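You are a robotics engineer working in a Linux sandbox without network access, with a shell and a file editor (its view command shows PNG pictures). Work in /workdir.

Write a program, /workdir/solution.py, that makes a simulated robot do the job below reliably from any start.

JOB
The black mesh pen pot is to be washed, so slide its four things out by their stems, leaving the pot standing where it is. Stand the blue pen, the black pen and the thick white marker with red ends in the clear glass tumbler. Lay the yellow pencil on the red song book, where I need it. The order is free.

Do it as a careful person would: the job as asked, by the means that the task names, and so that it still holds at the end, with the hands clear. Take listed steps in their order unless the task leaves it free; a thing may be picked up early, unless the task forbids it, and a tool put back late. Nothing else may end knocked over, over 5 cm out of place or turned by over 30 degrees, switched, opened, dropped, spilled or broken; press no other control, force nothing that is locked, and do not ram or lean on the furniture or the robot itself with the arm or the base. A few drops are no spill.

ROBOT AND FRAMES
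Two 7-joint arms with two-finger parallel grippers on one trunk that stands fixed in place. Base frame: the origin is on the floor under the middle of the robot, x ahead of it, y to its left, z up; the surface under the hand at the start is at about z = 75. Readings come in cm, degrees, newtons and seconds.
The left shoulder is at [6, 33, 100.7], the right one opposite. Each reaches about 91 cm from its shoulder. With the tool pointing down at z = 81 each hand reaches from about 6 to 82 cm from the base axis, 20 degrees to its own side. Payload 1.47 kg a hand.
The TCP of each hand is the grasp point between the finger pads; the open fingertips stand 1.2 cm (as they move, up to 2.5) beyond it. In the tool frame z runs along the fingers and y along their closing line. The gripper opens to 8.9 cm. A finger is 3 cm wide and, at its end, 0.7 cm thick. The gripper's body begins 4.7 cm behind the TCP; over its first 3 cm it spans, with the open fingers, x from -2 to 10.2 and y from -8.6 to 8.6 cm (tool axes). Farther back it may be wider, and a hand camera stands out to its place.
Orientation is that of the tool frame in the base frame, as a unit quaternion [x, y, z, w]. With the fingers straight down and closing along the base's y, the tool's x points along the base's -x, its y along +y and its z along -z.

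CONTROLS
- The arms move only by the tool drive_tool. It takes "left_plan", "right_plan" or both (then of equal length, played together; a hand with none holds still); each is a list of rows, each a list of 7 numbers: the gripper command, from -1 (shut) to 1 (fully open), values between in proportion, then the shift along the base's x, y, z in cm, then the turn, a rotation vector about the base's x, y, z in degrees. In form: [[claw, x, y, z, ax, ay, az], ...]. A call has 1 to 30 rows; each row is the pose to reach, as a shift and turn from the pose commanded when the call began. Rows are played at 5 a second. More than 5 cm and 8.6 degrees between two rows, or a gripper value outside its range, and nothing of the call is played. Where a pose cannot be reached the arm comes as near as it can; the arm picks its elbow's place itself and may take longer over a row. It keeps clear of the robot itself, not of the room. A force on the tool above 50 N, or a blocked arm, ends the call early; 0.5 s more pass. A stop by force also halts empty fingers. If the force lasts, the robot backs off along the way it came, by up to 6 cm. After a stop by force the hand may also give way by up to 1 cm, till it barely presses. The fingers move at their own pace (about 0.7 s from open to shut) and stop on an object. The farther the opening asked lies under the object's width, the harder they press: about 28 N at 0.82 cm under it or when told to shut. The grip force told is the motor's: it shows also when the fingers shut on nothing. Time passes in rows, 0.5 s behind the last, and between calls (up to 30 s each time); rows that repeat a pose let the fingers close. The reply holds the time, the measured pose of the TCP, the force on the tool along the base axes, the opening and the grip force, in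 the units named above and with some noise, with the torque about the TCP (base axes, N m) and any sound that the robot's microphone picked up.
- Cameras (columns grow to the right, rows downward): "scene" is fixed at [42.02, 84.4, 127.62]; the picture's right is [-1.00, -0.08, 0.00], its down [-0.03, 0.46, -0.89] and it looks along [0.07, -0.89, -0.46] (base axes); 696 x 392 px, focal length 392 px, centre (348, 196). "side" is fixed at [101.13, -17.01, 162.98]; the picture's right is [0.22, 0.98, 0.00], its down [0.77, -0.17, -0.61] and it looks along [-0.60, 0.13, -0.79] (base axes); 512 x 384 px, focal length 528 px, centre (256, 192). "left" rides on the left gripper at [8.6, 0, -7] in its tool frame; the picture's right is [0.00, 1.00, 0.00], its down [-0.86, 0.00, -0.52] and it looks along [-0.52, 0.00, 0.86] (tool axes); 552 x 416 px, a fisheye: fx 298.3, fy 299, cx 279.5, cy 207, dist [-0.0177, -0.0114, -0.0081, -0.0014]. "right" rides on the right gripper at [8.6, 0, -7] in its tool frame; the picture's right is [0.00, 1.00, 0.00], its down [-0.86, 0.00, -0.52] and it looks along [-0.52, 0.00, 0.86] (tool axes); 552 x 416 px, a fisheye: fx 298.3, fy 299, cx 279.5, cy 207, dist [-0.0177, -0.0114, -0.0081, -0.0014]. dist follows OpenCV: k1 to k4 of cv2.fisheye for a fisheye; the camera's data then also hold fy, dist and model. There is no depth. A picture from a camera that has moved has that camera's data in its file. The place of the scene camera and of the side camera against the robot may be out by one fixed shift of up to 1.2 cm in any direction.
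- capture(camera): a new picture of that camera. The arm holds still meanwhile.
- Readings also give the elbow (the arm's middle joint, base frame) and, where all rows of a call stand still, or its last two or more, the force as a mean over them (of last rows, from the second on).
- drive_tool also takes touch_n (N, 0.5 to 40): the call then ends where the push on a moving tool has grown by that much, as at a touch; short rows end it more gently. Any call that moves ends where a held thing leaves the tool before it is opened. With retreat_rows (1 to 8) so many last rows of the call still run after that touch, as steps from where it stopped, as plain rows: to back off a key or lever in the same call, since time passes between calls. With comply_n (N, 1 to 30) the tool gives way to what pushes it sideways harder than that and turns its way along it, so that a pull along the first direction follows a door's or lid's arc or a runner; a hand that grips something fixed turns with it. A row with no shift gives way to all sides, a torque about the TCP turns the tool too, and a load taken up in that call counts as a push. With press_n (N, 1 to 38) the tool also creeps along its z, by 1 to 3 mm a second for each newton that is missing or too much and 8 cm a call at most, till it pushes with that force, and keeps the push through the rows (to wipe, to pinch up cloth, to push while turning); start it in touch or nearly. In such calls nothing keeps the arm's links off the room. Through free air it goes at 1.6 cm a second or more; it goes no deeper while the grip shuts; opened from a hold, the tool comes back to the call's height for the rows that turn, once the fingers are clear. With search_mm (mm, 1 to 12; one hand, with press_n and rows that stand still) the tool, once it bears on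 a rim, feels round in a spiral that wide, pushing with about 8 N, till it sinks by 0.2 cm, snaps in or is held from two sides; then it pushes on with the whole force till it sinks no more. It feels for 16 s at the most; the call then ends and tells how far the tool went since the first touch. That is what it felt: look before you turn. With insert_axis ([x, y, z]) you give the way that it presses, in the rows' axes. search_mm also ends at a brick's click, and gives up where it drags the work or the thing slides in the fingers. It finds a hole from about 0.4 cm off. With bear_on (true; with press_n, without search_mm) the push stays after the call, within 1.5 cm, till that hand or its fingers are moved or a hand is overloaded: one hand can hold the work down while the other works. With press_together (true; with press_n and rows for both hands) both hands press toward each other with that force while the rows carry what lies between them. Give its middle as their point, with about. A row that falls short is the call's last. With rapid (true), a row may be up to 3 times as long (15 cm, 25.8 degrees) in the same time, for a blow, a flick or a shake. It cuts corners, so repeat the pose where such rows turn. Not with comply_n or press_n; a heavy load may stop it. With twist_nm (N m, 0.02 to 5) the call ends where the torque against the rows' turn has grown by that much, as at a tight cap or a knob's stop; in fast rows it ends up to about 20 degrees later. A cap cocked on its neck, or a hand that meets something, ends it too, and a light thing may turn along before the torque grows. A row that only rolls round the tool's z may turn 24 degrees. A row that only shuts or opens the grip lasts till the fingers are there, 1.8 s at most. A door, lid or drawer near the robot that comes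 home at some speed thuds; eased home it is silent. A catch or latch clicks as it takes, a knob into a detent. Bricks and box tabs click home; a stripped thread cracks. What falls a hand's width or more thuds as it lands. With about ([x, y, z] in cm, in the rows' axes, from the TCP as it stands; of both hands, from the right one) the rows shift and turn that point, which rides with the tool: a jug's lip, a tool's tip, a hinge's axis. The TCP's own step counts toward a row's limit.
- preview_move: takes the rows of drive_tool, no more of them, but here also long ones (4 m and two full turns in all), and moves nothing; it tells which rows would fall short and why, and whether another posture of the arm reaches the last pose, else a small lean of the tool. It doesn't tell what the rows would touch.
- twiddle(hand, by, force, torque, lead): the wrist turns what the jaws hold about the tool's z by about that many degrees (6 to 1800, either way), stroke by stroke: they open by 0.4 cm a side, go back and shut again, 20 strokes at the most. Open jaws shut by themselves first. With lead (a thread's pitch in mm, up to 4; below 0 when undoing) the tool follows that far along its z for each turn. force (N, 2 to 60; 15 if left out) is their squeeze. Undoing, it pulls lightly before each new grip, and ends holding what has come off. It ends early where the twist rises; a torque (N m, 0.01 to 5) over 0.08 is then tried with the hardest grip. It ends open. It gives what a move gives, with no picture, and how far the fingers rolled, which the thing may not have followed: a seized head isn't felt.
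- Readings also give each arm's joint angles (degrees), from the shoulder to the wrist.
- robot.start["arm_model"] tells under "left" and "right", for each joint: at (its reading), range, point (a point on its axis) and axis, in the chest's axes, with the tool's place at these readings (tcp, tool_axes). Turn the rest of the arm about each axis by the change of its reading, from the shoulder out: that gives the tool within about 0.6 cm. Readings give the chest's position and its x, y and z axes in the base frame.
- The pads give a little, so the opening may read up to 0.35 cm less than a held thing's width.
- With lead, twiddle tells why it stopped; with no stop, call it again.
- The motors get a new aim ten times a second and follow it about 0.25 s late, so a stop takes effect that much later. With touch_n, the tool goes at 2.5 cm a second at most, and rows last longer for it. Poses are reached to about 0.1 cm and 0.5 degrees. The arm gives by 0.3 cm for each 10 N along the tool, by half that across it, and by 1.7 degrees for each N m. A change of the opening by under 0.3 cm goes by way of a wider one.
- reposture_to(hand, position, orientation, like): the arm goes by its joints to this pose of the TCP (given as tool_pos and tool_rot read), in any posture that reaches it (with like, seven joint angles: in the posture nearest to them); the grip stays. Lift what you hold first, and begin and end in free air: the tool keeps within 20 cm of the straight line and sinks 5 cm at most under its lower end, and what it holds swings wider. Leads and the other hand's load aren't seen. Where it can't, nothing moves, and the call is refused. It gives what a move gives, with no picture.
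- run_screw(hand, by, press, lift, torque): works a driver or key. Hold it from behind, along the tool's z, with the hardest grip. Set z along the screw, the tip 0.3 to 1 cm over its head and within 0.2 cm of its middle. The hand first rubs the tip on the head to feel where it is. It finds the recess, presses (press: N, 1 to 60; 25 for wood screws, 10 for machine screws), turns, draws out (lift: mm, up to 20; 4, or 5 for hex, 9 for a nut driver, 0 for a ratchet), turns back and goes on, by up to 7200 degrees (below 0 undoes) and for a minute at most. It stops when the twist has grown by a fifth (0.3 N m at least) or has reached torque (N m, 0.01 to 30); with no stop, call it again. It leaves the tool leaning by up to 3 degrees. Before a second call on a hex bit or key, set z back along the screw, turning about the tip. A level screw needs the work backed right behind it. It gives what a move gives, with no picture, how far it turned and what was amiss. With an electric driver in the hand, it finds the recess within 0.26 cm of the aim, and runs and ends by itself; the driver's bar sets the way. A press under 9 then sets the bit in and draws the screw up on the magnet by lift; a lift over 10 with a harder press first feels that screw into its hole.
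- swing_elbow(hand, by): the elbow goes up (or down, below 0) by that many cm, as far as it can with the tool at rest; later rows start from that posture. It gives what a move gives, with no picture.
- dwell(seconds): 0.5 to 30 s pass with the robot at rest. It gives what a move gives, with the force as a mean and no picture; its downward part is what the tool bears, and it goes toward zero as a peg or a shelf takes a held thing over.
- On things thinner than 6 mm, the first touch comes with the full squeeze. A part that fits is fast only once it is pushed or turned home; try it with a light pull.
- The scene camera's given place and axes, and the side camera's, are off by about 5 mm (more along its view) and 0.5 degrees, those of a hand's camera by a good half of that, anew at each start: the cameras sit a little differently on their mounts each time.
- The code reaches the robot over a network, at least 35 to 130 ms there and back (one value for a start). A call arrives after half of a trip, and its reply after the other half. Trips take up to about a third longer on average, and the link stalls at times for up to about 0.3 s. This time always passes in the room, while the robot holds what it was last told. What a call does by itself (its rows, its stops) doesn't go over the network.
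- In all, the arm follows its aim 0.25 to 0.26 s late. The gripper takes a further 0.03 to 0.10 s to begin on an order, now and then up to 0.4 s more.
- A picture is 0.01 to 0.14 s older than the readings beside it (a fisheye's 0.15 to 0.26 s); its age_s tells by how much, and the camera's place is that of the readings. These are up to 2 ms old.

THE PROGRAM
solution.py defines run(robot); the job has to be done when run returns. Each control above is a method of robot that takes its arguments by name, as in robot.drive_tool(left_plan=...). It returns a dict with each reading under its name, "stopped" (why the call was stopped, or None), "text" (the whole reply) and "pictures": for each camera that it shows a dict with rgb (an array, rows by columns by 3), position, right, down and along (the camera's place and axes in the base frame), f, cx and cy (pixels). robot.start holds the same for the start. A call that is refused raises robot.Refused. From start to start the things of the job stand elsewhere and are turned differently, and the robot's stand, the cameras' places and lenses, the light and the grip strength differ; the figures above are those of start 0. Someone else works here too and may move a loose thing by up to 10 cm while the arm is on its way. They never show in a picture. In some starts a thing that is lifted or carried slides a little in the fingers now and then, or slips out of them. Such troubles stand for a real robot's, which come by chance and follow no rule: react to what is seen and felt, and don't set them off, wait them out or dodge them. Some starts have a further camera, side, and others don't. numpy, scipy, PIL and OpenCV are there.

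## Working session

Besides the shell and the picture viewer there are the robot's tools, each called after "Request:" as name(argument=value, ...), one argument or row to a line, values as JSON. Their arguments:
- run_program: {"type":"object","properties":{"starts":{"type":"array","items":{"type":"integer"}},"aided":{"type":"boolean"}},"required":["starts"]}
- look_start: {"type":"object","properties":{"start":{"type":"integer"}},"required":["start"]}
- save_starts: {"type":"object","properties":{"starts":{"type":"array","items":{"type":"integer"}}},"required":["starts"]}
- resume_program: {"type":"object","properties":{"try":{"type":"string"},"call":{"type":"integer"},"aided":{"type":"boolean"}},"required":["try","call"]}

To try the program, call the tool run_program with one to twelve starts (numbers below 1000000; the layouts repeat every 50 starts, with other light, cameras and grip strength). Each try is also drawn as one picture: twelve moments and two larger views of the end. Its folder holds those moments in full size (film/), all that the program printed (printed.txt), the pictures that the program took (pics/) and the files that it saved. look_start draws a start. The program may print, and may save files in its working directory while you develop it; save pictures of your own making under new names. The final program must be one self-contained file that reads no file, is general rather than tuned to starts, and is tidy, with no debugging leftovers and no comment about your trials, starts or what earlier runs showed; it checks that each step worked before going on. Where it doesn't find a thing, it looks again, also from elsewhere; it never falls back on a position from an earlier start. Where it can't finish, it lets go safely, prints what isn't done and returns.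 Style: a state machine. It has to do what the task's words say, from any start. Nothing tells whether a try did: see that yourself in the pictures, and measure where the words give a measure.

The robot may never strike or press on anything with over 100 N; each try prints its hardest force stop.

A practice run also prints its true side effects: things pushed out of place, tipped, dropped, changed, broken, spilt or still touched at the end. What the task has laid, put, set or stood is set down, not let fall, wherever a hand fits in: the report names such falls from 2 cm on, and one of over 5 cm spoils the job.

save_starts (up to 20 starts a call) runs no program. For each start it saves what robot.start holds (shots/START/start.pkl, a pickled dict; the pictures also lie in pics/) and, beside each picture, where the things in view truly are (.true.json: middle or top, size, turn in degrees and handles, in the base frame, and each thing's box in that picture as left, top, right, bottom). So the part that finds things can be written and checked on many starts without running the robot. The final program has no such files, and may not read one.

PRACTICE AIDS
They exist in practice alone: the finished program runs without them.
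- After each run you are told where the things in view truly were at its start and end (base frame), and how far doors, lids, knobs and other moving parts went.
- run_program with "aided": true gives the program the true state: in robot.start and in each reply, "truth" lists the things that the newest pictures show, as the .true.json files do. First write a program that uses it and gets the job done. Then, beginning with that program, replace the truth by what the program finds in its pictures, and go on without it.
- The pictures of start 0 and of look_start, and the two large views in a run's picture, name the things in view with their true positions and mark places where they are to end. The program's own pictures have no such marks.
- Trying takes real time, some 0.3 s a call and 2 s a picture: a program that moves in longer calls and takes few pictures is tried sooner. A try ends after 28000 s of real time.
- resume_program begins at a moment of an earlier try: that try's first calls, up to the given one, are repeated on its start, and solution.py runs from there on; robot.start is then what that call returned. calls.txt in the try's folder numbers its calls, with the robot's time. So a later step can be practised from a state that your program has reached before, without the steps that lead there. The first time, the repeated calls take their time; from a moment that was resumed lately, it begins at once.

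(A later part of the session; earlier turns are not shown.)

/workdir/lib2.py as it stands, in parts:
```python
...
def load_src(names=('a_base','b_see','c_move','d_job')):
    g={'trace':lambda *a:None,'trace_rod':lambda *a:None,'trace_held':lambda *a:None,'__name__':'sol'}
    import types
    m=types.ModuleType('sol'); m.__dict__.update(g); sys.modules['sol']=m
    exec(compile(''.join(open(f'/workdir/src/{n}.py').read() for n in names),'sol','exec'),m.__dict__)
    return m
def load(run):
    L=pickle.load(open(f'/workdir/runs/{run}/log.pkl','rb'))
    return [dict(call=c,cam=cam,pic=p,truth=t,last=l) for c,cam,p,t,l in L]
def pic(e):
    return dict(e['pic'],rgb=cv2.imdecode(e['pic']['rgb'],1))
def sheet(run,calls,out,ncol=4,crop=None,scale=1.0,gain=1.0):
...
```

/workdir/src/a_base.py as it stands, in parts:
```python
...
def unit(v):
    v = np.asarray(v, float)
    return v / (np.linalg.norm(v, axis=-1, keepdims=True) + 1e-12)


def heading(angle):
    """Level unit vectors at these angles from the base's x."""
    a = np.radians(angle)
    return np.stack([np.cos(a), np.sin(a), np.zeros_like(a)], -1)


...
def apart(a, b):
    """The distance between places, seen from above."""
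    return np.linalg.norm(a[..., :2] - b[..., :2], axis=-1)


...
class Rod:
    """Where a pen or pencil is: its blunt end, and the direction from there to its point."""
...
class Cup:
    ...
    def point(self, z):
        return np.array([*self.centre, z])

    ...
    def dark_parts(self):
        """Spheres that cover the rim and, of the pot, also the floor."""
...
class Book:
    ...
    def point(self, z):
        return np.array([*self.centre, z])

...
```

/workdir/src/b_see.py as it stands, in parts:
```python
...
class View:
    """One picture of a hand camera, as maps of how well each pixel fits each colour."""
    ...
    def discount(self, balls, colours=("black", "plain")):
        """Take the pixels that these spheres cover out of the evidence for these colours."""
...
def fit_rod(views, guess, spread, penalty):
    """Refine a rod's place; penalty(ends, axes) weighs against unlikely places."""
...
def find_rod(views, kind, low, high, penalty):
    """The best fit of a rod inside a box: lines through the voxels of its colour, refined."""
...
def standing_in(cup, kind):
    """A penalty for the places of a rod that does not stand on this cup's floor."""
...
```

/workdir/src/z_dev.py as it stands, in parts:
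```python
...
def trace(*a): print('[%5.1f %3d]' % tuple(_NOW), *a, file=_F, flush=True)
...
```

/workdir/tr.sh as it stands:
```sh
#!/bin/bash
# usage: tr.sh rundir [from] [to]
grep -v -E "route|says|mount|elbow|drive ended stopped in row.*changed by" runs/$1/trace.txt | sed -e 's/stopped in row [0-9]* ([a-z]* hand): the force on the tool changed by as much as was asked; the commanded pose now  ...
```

```bash
cd /workdir && ./tr.sh 010_start11 | grep -n -E "rod in pot|no grasp|grasp|##" | sed -n 1,80p | cut -c1-190; ls runs/010_start11 runs/010_start11/film
```

```text
1:[  0.0   0] ## SURVEY None
27:[ 78.7  49] rod in pot marker score 0.37 mid [55.34  6.57 82.1 ] axis [-0.    0.01 -1.  ] ERR [ 0.14 -0.03  0.  ] true z [75.4, 88.9] yaw 17.0 tilt 90
28:[ 78.7  49] rod in pot blue pen score 0.39 mid [55.09  2.21 82.64] axis [-0.01  0.12 -0.99] ERR [0.19 0.01 0.14] true z [75.3, 89.6] yaw 92.0 tilt 97
29:[ 78.7  49] rod in pot pencil score 0.30 mid [57.85  3.39 83.87] axis [-0.12  0.06 -0.99] ERR [ 0.05 -0.01 -0.03] true z [75.3, 92.5] yaw 151.0 tilt 96
30:[ 78.7  49] rod in pot black pen score 0.09 mid [57.86  7.18 82.48] axis [-0.05  0.09 -0.99] ERR [ 0.36  0.88 -0.02] true z [75.3, 89.6] yaw -154.0 tilt 91
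31:[ 78.7  49] ## CHOOSE None
32:[ 78.7  49] ## LOCATE marker
33:[ 78.7  49] ## GRASP marker
34:[ 78.7  49] grasp marker right roll 105 slant 12 dist 1.0 across -0.6 depth 1.00 room 0.84 [54.56  6.57 88.71] [ 0.2  -0.01 -0.98] [  43.   23.    0.   92.  -10.   56. -126.] -> [  14.   
38:[ 91.1  54] ## DRAW_OUT marker
39:[ 94.3  55] ## CARRY marker
43:[ 98.4  57] ## SET_DOWN marker
46:[105.8  60] ## RELEASE marker
47:[110.0  63] ## VERIFY marker
56:[126.7  76] ## CHOOSE marker
57:[126.7  76] ## LOCATE blue pen
65:[145.4  89] rod in pot blue pen score 0.41 mid [55.07  2.22 82.7 ] axis [-0.01  0.12 -0.99] ERR [0.17 0.02 0.2 ] true z [75.3, 89.6] yaw 92.0 tilt 97
66:[145.4  89] rod in pot pencil score 0.38 mid [57.9   3.4  83.87] axis [-0.11  0.07 -0.99] ERR [ 0.1  -0.   -0.03] true z [75.3, 92.5] yaw 151.0 tilt 96
67:[145.4  89] rod in pot black pen score 0.17 mid [57.25  6.36 82.37] axis [-0.15 -0.04 -0.99] ERR [-0.25  0.06 -0.13] true z [75.3, 89.6] yaw -154.0 tilt 91
68:[145.4  89] ## GRASP blue pen
69:[145.4  89] grasp blue pen right roll 90 slant 12 dist 2.0 across 0.0 depth 1.00 room 0.98 [54.89  1.49 88.74] [ 0.2   0.13 -0.97] [  36.   13.    0.  108.   -1.   45. -145.] -> [   4.   
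73:[157.7  94] ## DRAW_OUT blue pen
74:[160.7  95] ## CARRY blue pen
78:[164.4  97] ## SET_DOWN blue pen
81:[171.6 100] ## RELEASE blue pen
82:[175.6 103] ## VERIFY blue pen
92:[192.2 116] ## CHOOSE blue pen
93:[204.2 119] ## LOCATE pencil
101:[223.1 132] rod in pot pencil score 0.49 mid [55.45  3.55 82.4 ] axis [-0.04  0.57 -0.82] ERR [-0.05  0.05 -0.1 ] true z [75.2, 89.7] yaw 95.0 tilt 97
102:[223.1 132] rod in pot black pen score 0.12 mid [56.52  4.55 81.47] axis [-0.03  0.51 -0.86] ERR [-0.08  0.05  0.07] true z [75.1, 87.8] yaw 93.0 tilt 60
103:[223.1 132] ## GRASP pencil
104:[223.1 132] no grasp pencil left best -inf -0.021764028072357222
105:[223.1 132] no grasp pencil right best -inf -0.021764028072357222
106:[223.1 132] ## CHOOSE pencil
107:[234.2 134] ## LOCATE black pen
115:[252.2 146] rod in pot pencil score 0.44 mid [55.59  3.67 82.35] axis [-0.04  0.58 -0.81] ERR [ 0.09  0.17 -0.15] true z [75.2, 89.7] yaw 95.0 tilt 97
116:[252.2 146] rod in pot black pen score 0.07 mid [56.89  3.63 81.96] axis [-0.13 -0.34  0.93] ERR [ 0.29 -0.87  0.56] true z [75.1, 87.8] yaw 93.0 tilt 60
117:[252.2 146] ## GRASP black pen
118:[252.2 146] no grasp black pen right best -inf -0.033781968355178826
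119:[252.2 146] no grasp black pen left best -inf -0.033781968355178826
120:[252.2 146] ## CHOOSE black pen
121:[264.0 149] ## LOCATE pencil
129:[283.1 162] rod in pot pencil score 0.49 mid [55.48  3.53 82.37] axis [-0.04  0.58 -0.82] ERR [-0.02  0.03 -0.13] true z [75.2, 89.7] yaw 95.0 tilt 97
130:[283.1 162] rod in pot black pen score 0.12 mid [56.45  4.14 81.64] axis [-0.04  0.46 -0.89] ERR [-0.15 -0.36  0.24] true z [75.1, 87.8] yaw 93.0 tilt 60
131:[283.1 162] ## GRASP pencil
132:[283.1 162] no grasp pencil left best -inf -0.02396171092987065
133:[283.1 162] no grasp pencil right best -inf -0.02396171092987065
134:[283.1 162] ## CHOOSE pencil
135:[295.0 165] ## LOCATE black pen
143:[314.8 178] rod in pot pencil score 0.45 mid [55.59  3.65 82.37] axis [-0.04  0.58 -0.82] ERR [ 0.09  0.15 -0.13] true z [75.2, 89.7] yaw 95.0 tilt 97
144:[314.8 178] rod in pot black pen score 0.07 mid [57.07  3.27 82.07] axis [-0.18 -0.27  0.95] ERR [ 0.47 -1.23  0.67] true z [75.1, 87.8] yaw 93.0 tilt 60
145:[314.8 178] ## GRASP black pen
146:[314.8 178] grasp black pen right roll 345 slant 0 dist 1.0 across 0.6 depth 1.00 room 0.07 [55.98  1.92 88.98] [ 0.18  0.27 -0.95] [ 32.  13.   0. 110.  12.  40. 133.] -> [ 17.  -1.   0
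150:[327.6 185] ## CHOOSE black pen
151:[327.6 185] ## LOCATE black pen
159:[343.7 198] rod in pot pencil score 0.39 mid [54.7   3.69 82.38] axis [ 0.06  0.57 -0.82] ERR [ 0.1   0.29 -0.12] true z [75.2, 89.7] yaw 85.0 tilt 94
160:[343.7 198] rod in pot black pen score 0.06 mid [55.96  3.88 81.55] axis [-0.13 -0.48  0.87] ERR [ 0.16 -0.42  0.25] true z [75.1, 87.5] yaw 84.0 tilt 57
161:[343.7 198] ## GRASP black pen
162:[343.7 198] no grasp black pen right best -inf -0.12840160012245178
163:[343.7 198] no grasp black pen left best -inf -0.12840160012245178
164:[343.7 198] ## CHOOSE black pen
165:[349.8 199] ## LOCATE pencil
173:[368.8 212] rod in pot pencil score 0.45 mid [54.61  3.64 82.42] axis [ 0.06  0.57 -0.82] ERR [ 0.01  0.24 -0.08] true z [75.2, 89.7] yaw 85.0 tilt 94
174:[368.8 212] rod in pot black pen score 0.11 mid [55.72  4.34 81.46] axis [ 0.1   0.5  -0.86] ERR [-0.08  0.04  0.16] true z [75.1, 87.5] yaw 84.0 tilt 57
175:[368.8 212] ## GRASP pencil
176:[368.8 212] no grasp pencil left best -inf -0.22400655150413518
177:[368.8 212] no grasp pencil right best -inf -0.22400655150413518
178:[368.8 212] ## CHOOSE pencil
179:[380.6 215] ## LOCATE black pen
187:[398.4 227] rod in pot pencil score 0.40 mid [54.71  3.64 82.36] axis [ 0.06  0.58 -0.82] ERR [ 0.11  0.24 -0.14] true z [75.2, 89.7] yaw 85.0 tilt 94
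188:[398.4 227] rod in pot black pen score 0.07 mid [56.09  3.15 81.98] axis [-0.22 -0.28  0.93] ERR [ 0.29 -1.15  0.68] true z [75.1, 87.5] yaw 84.0 tilt 57
189:[398.4 227] ## GRASP black pen
190:[398.4 227] no grasp black pen right best -inf -0.07269301295280456
191:[398.4 227] no grasp black pen left best -inf -0.07269301295280456
192:[398.4 227] ## CHOOSE black pen
193:[410.3 230] ## LOCATE pencil
201:[429.8 243] rod in pot pencil score 0.45 mid [54.6   3.65 82.28] axis [ 0.05  0.57 -0.82] ERR [-0.    0.25 -0.22] true z [75.2, 89.7] yaw 85.0 tilt 94
202:[429.8 243] rod in pot black pen score 0.11 mid [55.61  4.05 81.68] axis [ 0.06  0.45 -0.89] ERR [-0.19 -0.25  0.38] true z [75.1, 87.5] yaw 84.0 tilt 57
203:[429.8 243] ## GRASP pencil
204:[429.8 243] no grasp pencil left best -inf -0.13123102784156804
runs/010_start11:
calls.txt
film
film.png
log.pkl
pics
printed.txt
solution.py
trace.txt

runs/010_start11/film:
00_0s.png
01_25s.png
02_53s.png
03_76s.png
04_106s.png
05_137s.png
06_187s.png
07_247s.png
08_309s.png
09_384s.png
10_478s.png
11_578s.png
```

```bash
cd /workdir && python3 -c "
from lib2 import *
sheet('010_start11',[122,124,126,128,130,132],'v/s11.png',3,crop=(130,40,430,340),scale=1.5,gain=1.2)
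L=load('010_start11')
for e in L:
    if e['call'] in (89,132):
        for t in e['truth']:
            if 'pen' in t['name']: print(e['call'],{k:v for k,v in t.items() if k!='box'})
"
```

```text
89 {'name': 'pencil', 'centre': [57.8, 3.4, 83.9], 'size': [17.2, 0.8, 0.8], 'yaw': 151.0, 'tilt': 96, 'foot_top_z': [75.3, 92.5]}
89 {'name': 'pen', 'centre': [54.9, 2.2, 82.5], 'size': [14.2, 1.2, 1.0], 'yaw': 92.0, 'tilt': 97, 'foot_top_z': [75.3, 89.6]}
89 {'name': 'marker pen', 'centre': [57.2, -25.6, 82.9], 'size': [13.5, 2.0, 1.8], 'yaw': -161.0, 'tilt': 82, 'foot_top_z': [76.1, 89.8]}
89 {'name': 'pen', 'centre': [57.5, 6.3, 82.5], 'size': [14.2, 1.2, 1.0], 'yaw': -154.0, 'tilt': 91, 'foot_top_z': [75.3, 89.6]}
89 {'name': 'pen pot', 'centre': [55.0, 5.0, 79.9], 'size': [8.0, 8.0, 9.8], 'yaw': -90.0, 'tilt': 0, 'foot_top_z': [75.0, 84.8]}
132 {'name': 'pencil', 'centre': [55.5, 3.5, 82.5], 'size': [17.2, 0.8, 0.8], 'yaw': 95.0, 'tilt': 97, 'foot_top_z': [75.2, 89.7]}
132 {'name': 'pen', 'centre': [54.9, -29.1, 83.2], 'size': [14.2, 1.2, 1.0], 'yaw': 93.0, 'tilt': 97, 'foot_top_z': [76.1, 90.3]}
132 {'name': 'marker pen', 'centre': [57.2, -25.6, 82.9], 'size': [13.5, 2.0, 1.8], 'yaw': -161.0, 'tilt': 82, 'foot_top_z': [76.1, 89.8]}
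132 {'name': 'pen', 'centre': [56.6, 4.5, 81.4], 'size': [14.2, 1.2, 1.0], 'yaw': 93.0, 'tilt': 60, 'foot_top_z': [75.1, 87.8]}
132 {'name': 'pen pot', 'centre': [55.0, 4.9, 79.9], 'size': [8.0, 8.0, 9.8], 'yaw': -90.0, 'tilt': 0, 'foot_top_z': [75.0, 84.8]}
```

View /workdir/v/s11.png

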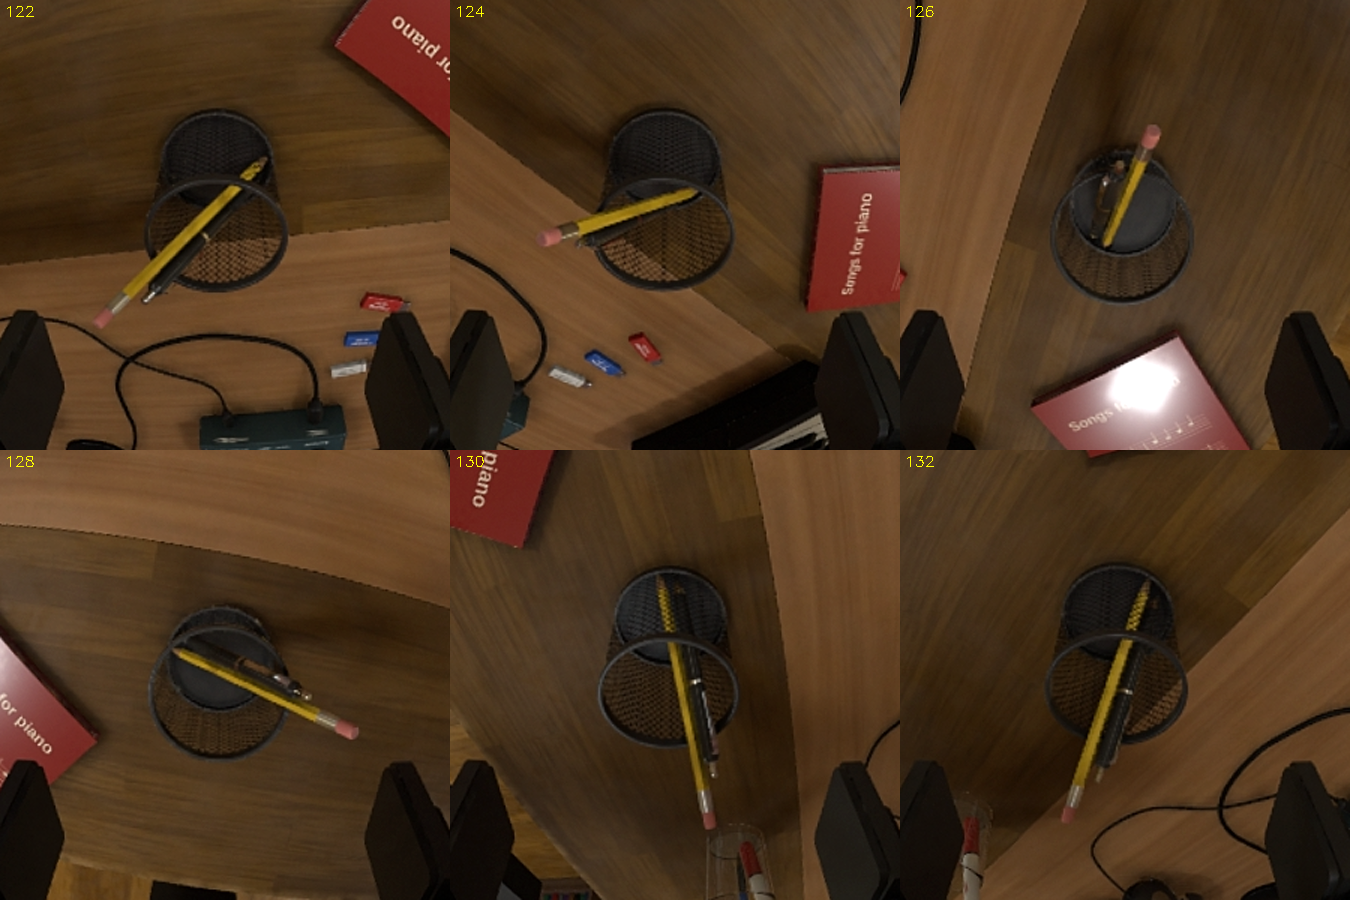

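```bash
cd /workdir && python3 -c "
from lib2 import *
L=load('010_start11')
for e in L:
    if 85<e['call']<124:
        print(e['call'],e['cam'],'t',e['last']['time'],[ (t['name'][:6],t['centre'],t['foot_top_z'][1]) for t in e['truth'] if t['name'] in ('pencil','pen','pen pot')])
"; sed -n 88,98p runs/010_start11/calls.txt | cut -c1-250; sed -n 69,80p <(./tr.sh 010_start11)
```

```text
87 right t 142.9 [('pencil', [57.8, 3.4, 83.9], 92.5), ('pen', [54.9, 2.2, 82.5], 89.6), ('pen', [57.5, 6.3, 82.5], 89.6), ('pen po', [55.0, 5.0, 79.9], 84.8)]
89 right t 145.4 [('pencil', [57.8, 3.4, 83.9], 92.5), ('pen', [54.9, 2.2, 82.5], 89.6), ('pen', [57.5, 6.3, 82.5], 89.6), ('pen po', [55.0, 5.0, 79.9], 84.8)]
92 right t 152.5 [('pencil', [57.8, 3.4, 83.9], 92.5), ('pen', [54.9, 2.2, 82.5], 89.6), ('pen', [57.5, 6.3, 82.5], 89.6), ('pen po', [55.0, 5.0, 79.9], 84.8)]
97 right t 164.4 [('pencil', [55.5, 3.5, 82.5], 89.7), ('pen', [54.8, -28.8, 95.0], 102.1), ('pen', [56.6, 4.5, 81.4], 87.8), ('pen po', [55.0, 4.9, 79.9], 84.8)]
100 right t 171.6 [('pencil', [55.5, 3.5, 82.5], 89.7), ('pen', [54.8, -28.9, 83.2], 90.3), ('pen', [56.6, 4.5, 81.4], 87.8), ('pen po', [55.0, 4.9, 79.9], 84.8)]
106 right t 178.2 [('pencil', [55.5, 3.5, 82.5], 89.7), ('pen', [54.9, -29.1, 83.2], 90.3), ('pen', [56.6, 4.5, 81.4], 87.8), ('pen po', [55.0, 4.9, 79.9], 84.8)]
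108 right t 180.7 [('pencil', [55.5, 3.5, 82.5], 89.7), ('pen', [54.9, -29.1, 83.2], 90.3), ('pen', [56.6, 4.5, 81.4], 87.8), ('pen po', [55.0, 4.9, 79.9], 84.8)]
110 right t 183.6 [('pencil', [55.5, 3.5, 82.5], 89.7), ('pen', [54.9, -29.1, 83.2], 90.3), ('pen', [56.6, 4.5, 81.4], 87.8), ('pen po', [55.0, 4.9, 79.9], 84.8)]
112 right t 186.9 [('pencil', [55.5, 3.5, 82.5], 89.7), ('pen', [54.9, -29.1, 83.2], 90.3), ('pen', [56.6, 4.5, 81.4], 87.8), ('pen po', [55.0, 4.9, 79.9], 84.8)]
114 right t 189.7 [('pencil', [55.5, 3.5, 82.5], 89.7), ('pen', [54.9, -29.1, 83.2], 90.3), ('pen', [56.6, 4.5, 81.4], 87.8), ('pen po', [55.0, 4.9, 79.9], 84.8)]
116 right t 192.2 [('pencil', [55.5, 3.5, 82.5], 89.7), ('pen', [54.9, -29.1, 83.2], 90.3), ('pen', [56.6, 4.5, 81.4], 87.8), ('pen po', [55.0, 4.9, 79.9], 84.8)]
122 left t 209.1 [('pencil', [55.5, 3.5, 82.5], 89.7), ('pen', [54.9, -29.1, 83.2], 90.3), ('pen', [56.6, 4.5, 81.4], 87.8), ('pen po', [55.0, 4.9, 79.9], 84.8)]
88 145.4 s drive_tool
89 145.5 s capture
90 151.1 s swing_elbow
91 152.5 s drive_tool
92 152.6 s capture
93 156.2 s drive_tool
94 157.7 s drive_tool
95 160.7 s drive_tool
96 164.4 s drive_tool
97 164.4 s capture
98 169.5 s drive_tool
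[145.4  89] grasp blue pen right roll 90 slant 12 dist 2.0 across 0.0 depth 1.00 room 0.98 [54.89  1.49 88.74] [ 0.2   0.13 -0.97] [  36.   13.    0.  108.   -1.   45. -145.] -> [   4.   -4.    0.  11
[152.5  92]    there? pot 0.49 shown 1.00 True
[152.5  92]    ready score 0.45
[157.7  94]    shut 1.0 [-0.16 -0.13  0.17]
[157.7  94] ## DRAW_OUT blue pen
[160.7  95] ## CARRY blue pen
[160.7  95] set down blue pen tumbler fit 1.01 room 2.05 foot [ 54.9  -27.85  76.  ] [ 0.    0.16 -0.99] z [ 0.15  0.02 -0.99] [   4.   -4.    0.  116.    1.   60. -131.]
[164.4  97]    held slide 0.1 score 0.26 at0 0.26 w 1.00 blue pen score 0.41 mid [ 54.88 -28.98  95.16] axis [ 0.    0.16 -0.99] ERR [ 0.08 -0.18  0.16] true z [87.8, 102.1] yaw 88.0 tilt 96
[164.4  97]    there? tumbler 0.67 shown 1.00 True
[164.4  97] ## SET_DOWN blue pen
[171.6  99]    set TOUCH [ 0.04 -0.04  0.42] w 1.0
[171.6 100]    there? tumbler 0.66 shown 0.87 True
```

```bash
cd /workdir && cat t_insp.py | head -70; cat t_lying.py
```

```text
from lib2 import *
import re
S=load_src()
from dataclasses import replace
NAME={'marker':'marker pen','pencil':'pencil','blue pen':'pen','black pen':'pen'}
def groups(run):
    """inspections: (call of last picture, cup name) from the trace"""
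    out=[]
    for l in open(f'runs/{run}/trace.txt'):
        m=re.match(r'\[\s*[\d.]+\s+(\d+)\] cup (pot|tumbler) 4 ',l)
        if m: out.append((int(m[1]),m[2]))
    return out
def replay(run,quiet=False):
    L=load(run); idx={e['call']:i for i,e in enumerate(L)}
    mounts={'left':np.zeros(6),'right':np.zeros(6)}; sight={'left':[],'right':[]}
    for call,name in groups(run):
        if call not in idx: continue
        es=L[idx[call]-3:idx[call]+1]
        if len({e['cam'] for e in es})>1: continue
        cam=es[0]['cam']
        views=[S.View(pic(e),mounts[cam],e['last'][cam+'_gripper_width']) for e in es]
        truth=es[1]['truth']
        tc=[t for t in truth if t['name']=={'pot':'pen pot'}.get(name,name)][0]['centre']
        cup=S.find_cup(views,S.POT if name=='pot' else S.TUMBLER,np.array(tc[:2])+[1.03,-0.57])
        if cup is None: print(run,call,name,'NOT FOUND'); continue
        rays=[]
        for v in views:
            c,sc,sh=S.rim_near(v,cup,1.5)
            if sc>0.3: rays.append((v,(np.array([*c,cup.rim])-v.position)@v.axes))
        sight[cam].append((cup.rim,rays)); S.calibrate(mounts[cam],sight[cam])
        cs=np.array([S.rim_near(v,cup,1.5)[0] for v in views])
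        cup=replace(cup,centre=np.median(cs,0))
        if not quiet: print(run,call,cam,name,len(rays),'mount',mounts[cam],'err',cup.centre-tc[:2],'spread',cs.std(0))
        yield call,views,cup,truth,es
def err(kind,rod,truth):
    c=[t for t in truth if t['name']==NAME[kind.name]]
    if not c: return np.full(3,9.)
    return rod.middle-min(c,key=lambda t:np.linalg.norm(t['centre']-rod.middle))['centre']
if __name__=='__main__':
  for run in sys.argv[1:]:
    for call,views,cup,truth,es in replay(run):
        s=''
        for kind in S.KINDS:
            rod=S.find_rod(views,kind,cup.point(75)-[9,9,0],cup.point(94)+[9,9,0],S.standing_in(cup,kind))
            e=err(kind,rod,truth) if rod else None
            s+=' | %s %.2f %s'%(kind.name[:3],rod.score,e if np.linalg.norm(e)<1.5 else '--') if rod else ' | none'
        print('    ',s)
from lib2 import *
import time
from dataclasses import replace
S=load_src()
class R:
    def __init__(s,n): s.start=pickle.load(open(f'shots/{n}/start.pkl','rb')); s.start.setdefault('stopped',None)
rb=R(0); hands=[S.Hand(rb,'left'),S.Hand(rb,'right')]
rng=np.random.default_rng(int(sys.argv[1])); ok=0; n=0
for trial in range(int(sys.argv[2])):
    w=S.World(); px=rng.choice([55,60,65]); py=rng.choice([-5,0,5])
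    w.pot=replace(S.POT,centre=np.array([px,py],float))
    while True:
        c=np.array([px+rng.uniform(-15,3),py+rng.uniform(-42,-12)])
        if S.apart(c,w.pot.centre)>13: break
    w.tumbler=replace(S.TUMBLER,centre=c); w.book=S.Book(np.array([px+rng.uniform(-15,-8),py+rng.uniform(22,42)]),rng.uniform(0,180))
    kind=S.KINDS[trial%4]; goal=getattr(w,kind.goal)
    while True:
        mid=w.pot.centre+rng.uniform(0,1)*(goal.centre-w.pot.centre)+rng.normal(size=2)*8
        ax=S.heading(rng.uniform(0,360)); rod=S.Rod(kind,np.array([*mid,75+kind.radius])-ax*kind.length/2,ax)
        pts=rod.at(np.linspace(0,kind.length,20))
        if min(S.apart(pts,w.pot.centre).min()-3.9,S.apart(pts,w.tumbler.centre).min()-3.0)<kind.radius or mid[0]<px-23: continue
        ins=w.book.inset(pts)
        if ins.max()>-0.5:
            if (ins>0).mean()<0.7: continue
            rod.end[2]+=1.4
        break
    w.note_rod(rod); t=time.process_time()
    mv=None
    for h in (hands if kind.goal=='book' else hands[::-1]):
        mv=S.plan_grasp(h,w,rod)
        if mv: break
    n+=1; route=None
    if mv:
        h.pose=(mv.pose[0]+mv.lift,mv.pose[1]); h.joints=mv.joints; h.held=rod.in_tool(mv.pose); h.opening=h.asked_opening=1; w.forget(kind)
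        sd=S.plan_set_down(h.arm,h.upright_joints(),w,h.held,goal)
        route=sd and S.plan_route(h,w,sd.ready,sd.joints); ok+=bool(route)
    if not route or len(sys.argv)>3:
        print(trial,kind.name,'mid',rod.middle[:2].round(),'ax',ax[:2],'pot',w.pot.centre,'tum',w.tumbler.centre.round(),'%.1fs'%(time.process_time()-t),'NO GRASP' if not mv else ' '.join(map(str,mv.text[2:4]+mv.text[6:]))+(' NO ROUTE' if not route else ''))
print(ok,n)
```

```bash
cd /workdir && cat > t_bp.py <<'EOF'
from lib2 import *
import re, time
from dataclasses import replace
S=load_src()
def nums(s): return np.array([float(x) for x in s.split()])
def inspections(run, which='black pen'):
    L=load(run); idx={e['call']:i for i,e in enumerate(L)}
    mount=None; rods={}; last=None
    for l in open(f'runs/{run}/trace.txt'):
        m=re.match(r'\[\s*[\d.]+\s+(\d+)\]\s+mount (\w+) (\d) \[(.*?)\] centre \[(.*?)\]',l)
        if m: mount=(int(m[1]),m[2],nums(m[4]),nums(m[5])); rods={}; continue
        m=re.match(r'\[\s*[\d.]+\s+(\d+)\] rod in (\w+) (.*?) score (\S+) mid \[(.*?)\] axis \[(.*?)\]',l)
        if m and mount and mount[0]==int(m[1]):
            kind=[k for k in S.KINDS if k.name==m[3]][0]; ax=S.unit(nums(m[6])); rod=S.Rod(kind,nums(m[5])-ax*kind.length/2,ax,float(m[4]))
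            if kind.name==which:
                i=idx[mount[0]]; es=[e for e in L[max(i-5,0):i+1] if e['cam']==mount[1] and e['call']>mount[0]-13]
                cup=replace(S.POT if m[2]=='pot' else S.TUMBLER,centre=mount[3])
                yield mount[0],es,mount[2],cup,dict(rods),rod
            if rod.score>0.06: rods[kind]=rod
def true_rod(kind,es,cup,rods):
    c=[t for e in es[-3:] for t in e['truth'] if t['name']=='pen' and S.apart(np.array(t['centre']),cup.centre)<5]
    if S.BLUE_PEN in rods: c=[t for t in c if np.linalg.norm(t['centre']-rods[S.BLUE_PEN].middle)>0.7]
    if not c: return None
    t=c[0]; ax=S.heading(t['yaw'])*np.cos(np.radians(t['tilt']))-S.UP*np.sin(np.radians(t['tilt']))
    return S.Rod(kind,np.array(t['centre'])-ax*kind.length/2,ax)
def views_of(es,mount,cup,rods):
    views=[S.View(pic(e),mount,e['last'][e['cam']+'_gripper_width']) for e in es]
    balls=np.vstack([r.balls() for r in rods.values()]+[cup.dark_parts()])
    for v in views: v.discount(balls)
    return views
if __name__=='__main__':
  for run in sys.argv[1:]:
    for call,es,mount,cup,rods,rod in inspections(run):
        tr=true_rod(S.BLACK_PEN,es,cup,rods)
        if tr is None: print(run,call,cup.name,'absent; score %.2f'%rod.score); continue
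        views=views_of(es,mount,cup,rods); pen=S.standing_in(cup,S.BLACK_PEN)
        best=max((S.fit_rod(views,tr,0.15,pen) for _ in range(2)),key=lambda r:r.score)
        t=time.process_time(); new=S.find_rod(views,S.BLACK_PEN,cup.point(75)-[9,9,0],cup.point(94)+[9,9,0],pen); t=time.process_time()-t
        f=lambda r:'%.2f head %.1f foot %.1f%s'%(r.score,np.linalg.norm(r.head-tr.head),np.linalg.norm(r.foot-tr.foot),' ' if r.axis[2]<0 else 'U')
        print(run,call,cup.name,len(es),'others',len(rods),'lean %2.0f'%np.degrees(np.arccos(-tr.axis[2])),'| run',f(rod),'| new',f(new),'| near truth',f(best),'%.1fs'%t,flush=True)
EOF
(python3 t_bp.py 010_start11 010_start8 010_start9 > o1.txt &  python3 t_bp.py 010_start10 010_start12 010_start13 009_start7 008_start2 008_start4 > o2.txt; wait); cat o1.txt o2.txt
```

```text
010_start11 49 pot 6 others 3 lean  1 | run 0.09 head 0.9 foot 1.5  | new 0.09 head 0.9 foot 1.5  | near truth 0.09 head 0.9 foot 1.5  0.5s
010_start11 89 pot 6 others 2 lean  1 | run 0.17 head 1.0 foot 1.5  | new 0.17 head 1.0 foot 1.5  | near truth 0.17 head 0.8 foot 0.7  0.5s
010_start11 132 pot 6 others 1 lean 30 | run 0.12 head 0.1 foot 0.2  | new 0.12 head 0.1 foot 0.1  | near truth 0.13 head 0.4 foot 0.3  0.5s
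010_start11 146 pot 6 others 1 lean 30 | run 0.07 head 1.3 foot 2.4U | new 0.07 head 1.5 foot 3.0  | near truth 0.07 head 0.6 foot 0.7  0.6s
010_start11 162 pot 6 others 1 lean 30 | run 0.12 head 0.4 foot 0.7  | new 0.13 head 0.4 foot 0.3  | near truth 0.13 head 0.6 foot 0.4  0.5s
010_start11 178 pot 6 others 1 lean 30 | run 0.07 head 1.6 foot 3.5U | new 0.07 head 0.4 foot 0.6  | near truth 0.07 head 0.3 foot 0.5  0.6s
010_start11 198 pot 6 others 1 lean 33 | run 0.06 head 0.6 foot 1.1U | new 0.06 head 0.8 foot 0.5U | near truth 0.07 head 0.3 foot 0.6  0.6s
010_start11 212 pot 6 others 1 lean 33 | run 0.11 head 0.6 foot 0.3  | new 0.11 head 0.5 foot 0.2  | near truth 0.11 head 0.5 foot 0.2  0.6s
010_start11 227 pot 6 others 1 lean 33 | run 0.07 head 1.8 foot 3.3U | new 0.05 head 0.7 foot 0.5U | near truth 0.06 head 0.2 foot 0.4  0.5s
010_start11 243 pot 6 others 1 lean 33 | run 0.11 head 0.9 foot 0.9  | new 0.11 head 0.4 foot 0.1  | near truth 0.11 head 0.4 foot 0.1  0.5s
010_start11 258 pot 6 others 1 lean 33 | run 0.06 head 1.9 foot 3.7  | new 0.06 head 0.6 foot 1.4  | near truth 0.06 head 0.3 foot 0.6  0.6s
010_start11 270 pot 6 others 1 lean 33 | run 0.05 head 1.8 foot 3.7U | new 0.06 head 0.4 foot 0.8  | near truth 0.06 head 0.2 foot 0.5  0.5s
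010_start11 308 tumbler absent; score -0.00
010_start8 49 pot 6 others 3 lean  1 | run 0.14 head 0.5 foot 0.5  | new 0.14 head 0.6 foot 0.5  | near truth 0.14 head 0.5 foot 0.5  0.6s
010_start8 87 pot 6 others 2 lean  1 | run 0.22 head 0.7 foot 0.9  | new 0.22 head 0.7 foot 0.9  | near truth 0.22 head 0.7 foot 0.9  0.6s
010_start8 127 pot 6 others 1 lean  1 | run 0.21 head 0.8 foot 1.1  | new 0.21 head 0.8 foot 1.1  | near truth 0.21 head 0.8 foot 1.1  0.6s
010_start8 165 pot 6 others 0 lean 21 | run 0.14 head 1.3 foot 0.9  | new 0.14 head 1.3 foot 0.9  | near truth 0.14 head 1.3 foot 0.8  0.6s
010_start8 191 tumbler 6 others 2 lean  9 | run 0.37 head 1.6 foot 1.9  | new 0.37 head 1.6 foot 1.9  | near truth 0.37 head 1.6 foot 1.9  0.5s
010_start9 48 pot 6 others 3 lean  1 | run 0.15 head 0.5 foot 0.4  | new 0.15 head 0.5 foot 0.4  | near truth 0.15 head 0.5 foot 0.5  0.5s
010_start9 88 pot 6 others 2 lean  1 | run 0.23 head 0.5 foot 0.7  | new 0.23 head 0.6 foot 0.8  | near truth 0.23 head 0.6 foot 0.8  0.5s
010_start9 143 pot 6 others 1 lean  1 | run 0.21 head 0.7 foot 0.9  | new 0.20 head 0.7 foot 1.0  | near truth 0.20 head 0.7 foot 0.9  0.6s
010_start9 162 pot 6 others 1 lean  1 | run 0.22 head 0.8 foot 0.9  | new 0.22 head 0.8 foot 0.9  | near truth 0.22 head 0.8 foot 0.9  0.6s
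010_start9 201 pot 6 others 0 lean  1 | run 0.29 head 0.7 foot 1.0  | new 0.29 head 0.7 foot 1.0  | near truth 0.29 head 0.7 foot 1.0  0.6s
010_start9 227 tumbler 6 others 1 lean  5 | run 0.32 head 1.9 foot 2.2  | new 0.32 head 1.8 foot 2.1  | near truth 0.32 head 1.8 foot 2.2  0.6s
010_start9 240 tumbler 6 others 1 lean  5 | run 0.32 head 1.9 foot 2.1  | new 0.32 head 1.8 foot 2.1  | near truth 0.31 head 1.8 foot 2.1  0.6s
010_start9 318 tumbler 6 others 1 lean  5 | run 0.33 head 1.8 foot 2.1  | new 0.33 head 1.8 foot 2.1  | near truth 0.33 head 1.8 foot 2.1  0.6s
010_start9 364 tumbler 6 others 1 lean  5 | run 0.32 head 1.9 foot 2.1  | new 0.32 head 1.9 foot 2.1  | near truth 0.32 head 1.8 foot 2.1  0.6s
010_start10 46 pot 6 others 3 lean  1 | run 0.10 head 0.6 foot 1.1  | new 0.09 head 0.6 foot 1.4  | near truth 0.09 head 0.7 foot 1.1  0.5s
010_start10 84 pot 6 others 2 lean  1 | run 0.17 head 1.1 foot 1.7  | new 0.17 head 1.1 foot 1.6  | near truth 0.17 head 1.0 foot 1.6  0.5s
010_start10 125 pot 6 others 1 lean  1 | run 0.21 head 0.9 foot 1.1  | new 0.21 head 0.9 foot 1.1  | near truth 0.21 head 0.9 foot 1.1  0.5s
010_start10 163 pot 6 others 0 lean  1 | run 0.26 head 0.7 foot 0.9  | new 0.26 head 0.7 foot 1.0  | near truth 0.26 head 0.7 foot 1.0  0.6s
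010_start10 189 tumbler 6 others 2 lean 11 | run 0.25 head 2.8 foot 2.6  | new 0.25 head 2.9 foot 2.7  | near truth 0.25 head 2.8 foot 2.7  0.6s
010_start12 50 pot 6 others 3 lean  1 | run 0.11 head 0.6 foot 1.0  | new 0.11 head 0.6 foot 1.0  | near truth 0.11 head 0.6 foot 0.9  0.6s
010_start12 89 pot 6 others 2 lean  1 | run 0.17 head 0.7 foot 1.6  | new 0.17 head 0.9 foot 1.7  | near truth 0.17 head 0.6 foot 0.9  0.6s
010_start12 131 pot 6 others 1 lean  1 | run 0.23 head 0.7 foot 1.0  | new 0.23 head 0.7 foot 1.0  | near truth 0.23 head 0.7 foot 1.0  0.6s
010_start12 168 pot 6 others 0 lean  1 | run 0.29 head 0.6 foot 1.2  | new 0.29 head 0.6 foot 1.2  | near truth 0.29 head 0.6 foot 1.2  0.5s
010_start12 194 tumbler 6 others 2 lean  9 | run 0.25 head 2.3 foot 2.6  | new 0.25 head 2.3 foot 2.6  | near truth 0.25 head 2.3 foot 2.6  0.6s
010_start13 47 pot 6 others 3 lean  1 | run 0.14 head 0.5 foot 0.6  | new 0.14 head 0.5 foot 0.5  | near truth 0.14 head 0.4 foot 0.6  0.6s
010_start13 87 pot 6 others 2 lean  1 | run 0.20 head 0.7 foot 1.1  | new 0.21 head 0.6 foot 0.9  | near truth 0.21 head 0.6 foot 0.9  0.6s
010_start13 130 pot 6 others 1 lean  1 | run 0.21 head 0.5 foot 0.8  | new 0.21 head 0.6 foot 0.9  | near truth 0.21 head 0.5 foot 0.8  0.6s
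010_start13 166 pot 6 others 0 lean  1 | run 0.27 head 0.7 foot 0.9  | new 0.27 head 0.7 foot 1.0  | near truth 0.27 head 0.7 foot 1.0  0.5s
010_start13 191 tumbler 6 others 2 lean  9 | run 0.24 head 2.3 foot 2.4  | new 0.24 head 2.3 foot 2.4  | near truth 0.24 head 2.3 foot 2.4  0.6s
009_start7 50 pot 6 others 3 lean  1 | run 0.13 head 0.6 foot 0.6  | new 0.13 head 0.6 foot 0.5  | near truth 0.13 head 0.6 foot 0.5  0.6s
009_start7 171 pot 6 others 2 lean  1 | run 0.20 head 0.7 foot 1.1  | new 0.20 head 0.7 foot 1.2  | near truth 0.20 head 0.7 foot 1.2  0.5s
009_start7 239 pot 6 others 1 lean  1 | run 0.20 head 0.8 foot 1.3  | new 0.20 head 0.8 foot 1.3  | near truth 0.20 head 0.8 foot 1.3  0.5s
009_start7 277 pot 6 others 0 lean  1 | run 0.26 head 0.7 foot 1.1  | new 0.26 head 0.7 foot 1.1  | near truth 0.26 head 0.7 foot 1.1  0.5s
009_start7 299 tumbler absent; score -0.26
009_start7 379 tumbler absent; score 0.01
009_start7 420 tumbler 6 others 2 lean  6 | run 0.23 head 0.5 foot 0.5  | new 0.23 head 0.5 foot 0.5  | near truth 0.23 head 0.5 foot 0.5  0.6s
008_start2 49 pot 6 others 3 lean  1 | run 0.12 head 0.7 foot 0.6  | new 0.13 head 0.6 foot 0.6  | near truth 0.13 head 0.6 foot 0.6  0.6s
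008_start2 89 pot 6 others 2 lean  1 | run 0.19 head 0.7 foot 1.0  | new 0.20 head 0.7 foot 1.0  | near truth 0.20 head 0.7 foot 1.0  0.6s
008_start2 130 pot 6 others 1 lean  1 | run 0.22 head 0.7 foot 1.1  | new 0.22 head 0.7 foot 1.1  | near truth 0.22 head 0.7 foot 1.1  0.5s
008_start2 164 pot 6 others 0 lean  1 | run 0.24 head 0.6 foot 1.1  | new 0.26 head 0.6 foot 1.1  | near truth 0.26 head 0.6 foot 1.1  0.6s
008_start2 191 tumbler 6 others 2 lean  5 | run 0.21 head 2.0 foot 2.2  | new 0.20 head 2.0 foot 2.2  | near truth 0.20 head 2.0 foot 2.2  0.6s
008_start4 65 pot 6 others 3 lean  1 | run 0.14 head 0.8 foot 0.9  | new 0.15 head 0.8 foot 0.9  | near truth 0.15 head 0.8 foot 0.9  0.6s
008_start4 89 pot 6 others 3 lean  1 | run 0.14 head 0.7 foot 0.4  | new 0.14 head 0.8 foot 0.5  | near truth 0.14 head 0.8 foot 0.5  0.5s
008_start4 130 pot 6 others 2 lean  1 | run 0.22 head 0.8 foot 0.7  | new 0.24 head 0.9 foot 0.9  | near truth 0.24 head 0.9 foot 0.9  0.5s
008_start4 171 pot 6 others 1 lean  0 | run 0.20 head 0.7 foot 0.8  | new 0.20 head 0.7 foot 0.8  | near truth 0.20 head 0.7 foot 0.9  0.5s
008_start4 319 pot 6 others 0 lean  1 | run 0.29 head 0.9 foot 1.0  | new 0.29 head 0.9 foot 1.0  | near truth 0.29 head 0.9 foot 0.9  0.5s
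008_start4 345 tumbler 6 others 2 lean 12 | run 0.31 head 2.8 foot 3.0  | new 0.33 head 2.9 foot 3.1  | near truth 0.32 head 2.8 foot 3.1  0.5s
008_start4 537 tumbler 6 others 2 lean 12 | run 0.19 head 2.8 foot 2.7  | new 0.22 head 2.9 foot 2.9  | near truth 0.21 head 3.0 foot 3.0  0.5s
```

```bash
cd /workdir && ./tr.sh 010_start9 | awk -F'[][]' '{split($2,a," "); if (a[1]>150 && a[1]<480) print}' | grep -v -E "rod in|there\?|cup |book [0-9]" | cut -c1-220 | head -80; grep -h "shut" runs/0{07,08,09,10}*/trace.txt | awk '{print $(NF-3),$(NF-4),$(NF-5)}' | grep -o -E "shut [0-9.]+|[0-9.]+ shut" | sort | uniq -c
```

```text
[160.8  91]    ready score 0.20
[166.0  93]    shut 1.01 [0.08 0.   0.01]
[166.0  93] ## DRAW_OUT blue pen
[169.0  94] ## CARRY blue pen
[169.0  94] set down blue pen tumbler fit 1.00 room 1.26 foot [ 42.89 -35.22  76.  ] [ 0.   -0.16 -0.99] z [-0.   -0.16 -0.99] [  5. -20.   0. 131. -10.  71.  24.]
[172.2  95]    drive ended stopped in row 13 (right hand): the held thing left the tool; the commanded pose is now the measured one [ 44.62 -31.   100.87] goal [ 42.96 -33.15 100.73] [ -8.7 -17.8  14.
[172.2  95] ## SEARCH blue pen
[207.4 115] rod lying 4 blue pen score -0.16 mid [ 28.58 -23.05  80.92] axis [-0.54 -0.24 -0.81] ERR [-33.92 -19.35  -1.58] true z [75.3, 89.6] yaw -154.0 tilt 91
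[236.5 131] rod lying 6 blue pen score -0.07 mid [ 40.77 -39.11  75.59] axis [-0.18  0.98  0.01] ERR [-21.73 -35.41  -6.91] true z [75.3, 89.6] yaw -154.0 tilt 91
[253.1 143] ## CHOOSE blue pen
[253.1 143] ## LOCATE pencil
[253.1 143] ## GRASP pencil
[253.1 143] grasp pencil left roll 135 slant 65 dist 3.5 across 0.0 depth 1.50 room 0.79 [62.17 -7.41 89.66] [ 0.82  0.26 -0.51] [ 53.  31.   0.  96. -74.  58. -69.] -> [  -0.    5.    0.  122.   28. 
[266.9 147]    ready score 0.47
[272.2 149]    shut 0.74 [0.02 0.02 0.  ]
[272.2 149] ## DRAW_OUT pencil
[274.9 150]    drive ended stopped in row 11 (left hand): the held thing left the tool; the commanded pose is now the measured one [63.49 -8.12 99.81] goal [ 63.86  -8.37 103.02] [ 61.4  33.1 -18.1  8
[274.9 150] ## SEARCH pencil
[292.0 162] ## CHOOSE pencil
[292.0 162] ## LOCATE pencil
[292.0 162] ## GRASP pencil
[292.0 162] grasp pencil left roll 150 slant 55 dist 2.5 across 0.0 depth 1.50 room 0.90 [56.03 -2.26 88.62] [-0.37 -0.3  -0.88] [23. 44.  0. 60. 25. 90. 22.] -> [ 34.  26.   0.  92. -26.  83. 134.]
[300.1 165]    ready score 0.45
[305.3 167]    shut 0.76 [-0.03  0.03  0.02]
[305.3 167] ## DRAW_OUT pencil
[308.9 168] ## CARRY pencil
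[308.9 168] set down pencil book fit 16.62 room 2.60 foot [53.2  28.59 76.78] [-0.03  1.   -0.04] z [-0.02  0.54 -0.84] [ 34.  27.   0.  92. -26.  83. 134.]
[313.1 170] TRUE pen pot [60.0, -5.0, 79.9] -> [59.7, -4.9, 79.9] -89.0
[313.1 170]    held slide 0.0 score 0.23 at0 0.23 w 0.76 pencil score 0.45 mid [53.5  19.91 89.84] axis [-0.04  1.   -0.04] ERR [-0.    0.21  0.04] true z [88.7, 90.9] yaw 92.0 tilt 164
[313.1 170] ## SET_DOWN pencil
[315.6 171]    drive ended stopped in row 9 (left hand): the held thing left the tool; the commanded pose is now the measured one [53.71 13.1  87.77] goal [53.74 13.06 80.84] [ 59.4  32.3 -31.6  95.6 
[315.6 171]    set stopped in row 9 (left hand): the held thing left the tool; the commanded pose is now the measured one [-0.03  0.04  8.43] w 0.0
[317.5 172] ## SEARCH pencil
[333.3 181] rod lying 4 pencil score 0.51 mid [54.64 15.5  76.73] axis [-0.05  1.    0.01] ERR [ 0.04  0.3  -0.07] true z [76.2, 77.3] yaw 93.0 tilt 69
[333.3 181] ## CHOOSE pencil
[333.3 181] ## LOCATE pencil
[333.3 181] ## GRASP pencil
[333.3 181] grasp pencil left roll 180 slant 74 dist 3.5 across 0.0 depth 1.79 room 1.00 [54.92  9.9  78.42] [-0.01  0.28 -0.96] [ 32.  30.   0.  97. -15.  64. 133.] -> [ 26.  16.   0. 106. -13.  66. 
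[343.4 184]    ready score 0.71
[349.3 186] ## CHOOSE pencil
[358.4 189] ## LOCATE black pen
[376.6 201] ## GRASP black pen
[376.6 201] grasp black pen right roll 135 slant 12 dist 2.0 across 0.0 depth 1.00 room 1.00 [62.52 -3.54 88.64] [-0.02  0.15 -0.99] [ 24.  32.   0.  77.   9.  69. 129.] -> [ -1. -16.   0. 125.   1.  
[381.9 203]    ready score 0.27
[387.3 205]    shut 0.99 [0.   0.02 0.04]
[387.3 205] ## DRAW_OUT black pen
[390.6 206] ## CARRY black pen
[390.6 206] set down black pen tumbler fit 0.99 room 1.68 foot [ 42.93 -35.24  76.  ] [ 0.   -0.16 -0.99] z [-0.1   0.02 -0.99] [ -1. -16.   0. 125.   1.  77.  59.]
[394.5 208]    held slide -0.5 score 0.03 at0 0.02 w 0.99 black pen score 0.29 mid [ 42.91 -34.17  95.2 ] axis [-0.   -0.17 -0.99] ERR [ 0.01 -0.17  0.2 ] true z [87.9, 102.2] yaw -92.0 tilt 94
[394.5 208] ## SET_DOWN black pen
[401.9 210]    set TOUCH [0.01 0.05 0.35] w 0.99
[401.9 211] ## RELEASE black pen
[406.1 214] ## VERIFY black pen
[425.7 227] ## CHOOSE black pen
[425.7 227] ## LOCATE blue pen
[425.7 227] ## SEARCH blue pen
[461.2 248] rod lying 4 blue pen score -0.15 mid [ 28.1  -23.81  80.69] axis [-0.17  0.62 -0.76] ERR [-14.8    9.89  -2.51] true z [76.0, 90.3] yaw -88.0 tilt 95
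      2 0.0 shut
      2 0.01 shut
      1 0.66 shut
      1 0.7 shut
      2 0.71 shut
      5 0.73 shut
      3 0.74 shut
      2 0.75 shut
      4 0.76 shut
      4 0.77 shut
      2 0.78 shut
      2 0.98 shut
      4 0.99 shut
      6 1.0 shut
      7 1.01 shut
      4 1.02 shut
      1 1.03 shut
      1 1.09 shut
      2 1.18 shut
      1 1.2 shut
      2 1.29 shut
      1 1.64 shut
      4 1.66 shut
      2 1.67 shut
      6 1.68 shut
      3 1.69 shut
      1 1.7 shut
```

```bash
cd /workdir && grep -E "^\[(34[0-9]|35[0-9])\." runs/010_start9/trace.txt | cut -c1-420; echo; grep -E "^\[(30[0-9]|31[0-3])\." runs/010_start9/trace.txt | cut -c1-300;  grep -E "pencil" runs/010_start9/trace.txt | grep -E "^\[(29[0-9])\." | cut -c1-300; grep -B3 "shut 1.29\|shut 0.66" runs/0*/trace.txt | grep -E "shut" | cut -c1-200; cat runs/010_start9/printed.txt
```

```text
[343.4 184]    ready score 0.71
[347.5 185]    says ["stopped in row 16 (left hand): the force on the tool changed by as much as was asked; the commanded pose now lies on the row's line, as far along as the tool got"]
[347.5 185]    drive ended stopped in row 16 (left hand): the force on the tool changed by as much as was asked; the commanded pose now lies on the row's line, as far along as the tool got [55.01  9.61 79.12] goal [54.92  9.9  78.42] [ 52.8  36.1 -26.3 101.    2.   54.8 121.6]
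[349.3 186] ## CHOOSE pencil
[350.4 187]    route 33 rise 0 0 spare 3.0 [ 36.  38. 110.] [  -9.  -33.    0.  125.    0.   88. -144.]
[358.4 189] ## LOCATE black pen
[358.4 189]    route 13 rise 0 0 spare 9.3 [53.45 -5.57 98.26] [  31.    8.    0.  106.   -5.   57. -152.]

[300.1 165]    there? pot 0.55 shown 1.00 True
[300.1 165]    ready score 0.45
[305.3 167]    shut 0.76 [-0.03  0.03  0.02]
[305.3 167] ## DRAW_OUT pencil
[308.9 168] ## CARRY pencil
[308.9 168] set down pencil book fit 16.62 room 2.60 foot [53.2  28.59 76.78] [-0.03  1.   -0.04] z [-0.02  0.54 -0.84] [ 34.  27.   0.  92. -26.  83. 134.]
[308.9 168]    route 17 rise 0 0 spare 1.0 [53.74 13.06 91.34] [ 34.  27.   0.  92. -26.  83. 134.]
[313.1 170] TRUE pen pot [60.0, -5.0, 79.9] -> [59.7, -4.9, 79.9] -89.0
[313.1 170]    held slide 0.0 score 0.23 at0 0.23 w 0.76 pencil score 0.45 mid [53.5  19.91 89.84] axis [-0.04  1.   -0.04] ERR [-0.    0.21  0.04] true z [88.7, 90.9] yaw 92.0 tilt 164
[313.1 170]    there? book 0.80 shown 0.71
[313.1 170] ## SET_DOWN pencil
[292.0 162] rod in pot pencil score 0.45 mid [58.82 -3.91 82.34] axis [ 0.55 -0.2  -0.81] ERR [ 0.02 -0.01 -0.16] true z [75.2, 89.8] yaw -20.0 tilt 110
[292.0 162] ## CHOOSE pencil
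[292.0 162] ## LOCATE pencil
[292.0 162] ## GRASP pencil
[292.0 162] grasp pencil left roll 150 slant 55 dist 2.5 across 0.0 depth 1.50 room 0.90 [56.03 -2.26 88.62] [-0.37 -0.3  -0.88] [23. 44.  0. 60. 25. 90. 22.] -> [ 34.  26.   0.  92. -26.  83. 134.]
runs/007_start1/trace.txt:[310.5 130]    shut 0.66 [-0.    0.11 -0.09]
runs/007_start5/trace.txt:[290.6 139]    shut 1.29 [0.1  0.   0.01]
runs/007_start5/trace.txt:[477.1 219]    shut 1.29 [ 0.02 -0.06 -0.17]
The blue pen slipped out of the fingers.
The pencil slipped out of the fingers.
The pencil slipped out of the fingers.
Not done: the blue pen was not brought to the tumbler.
```

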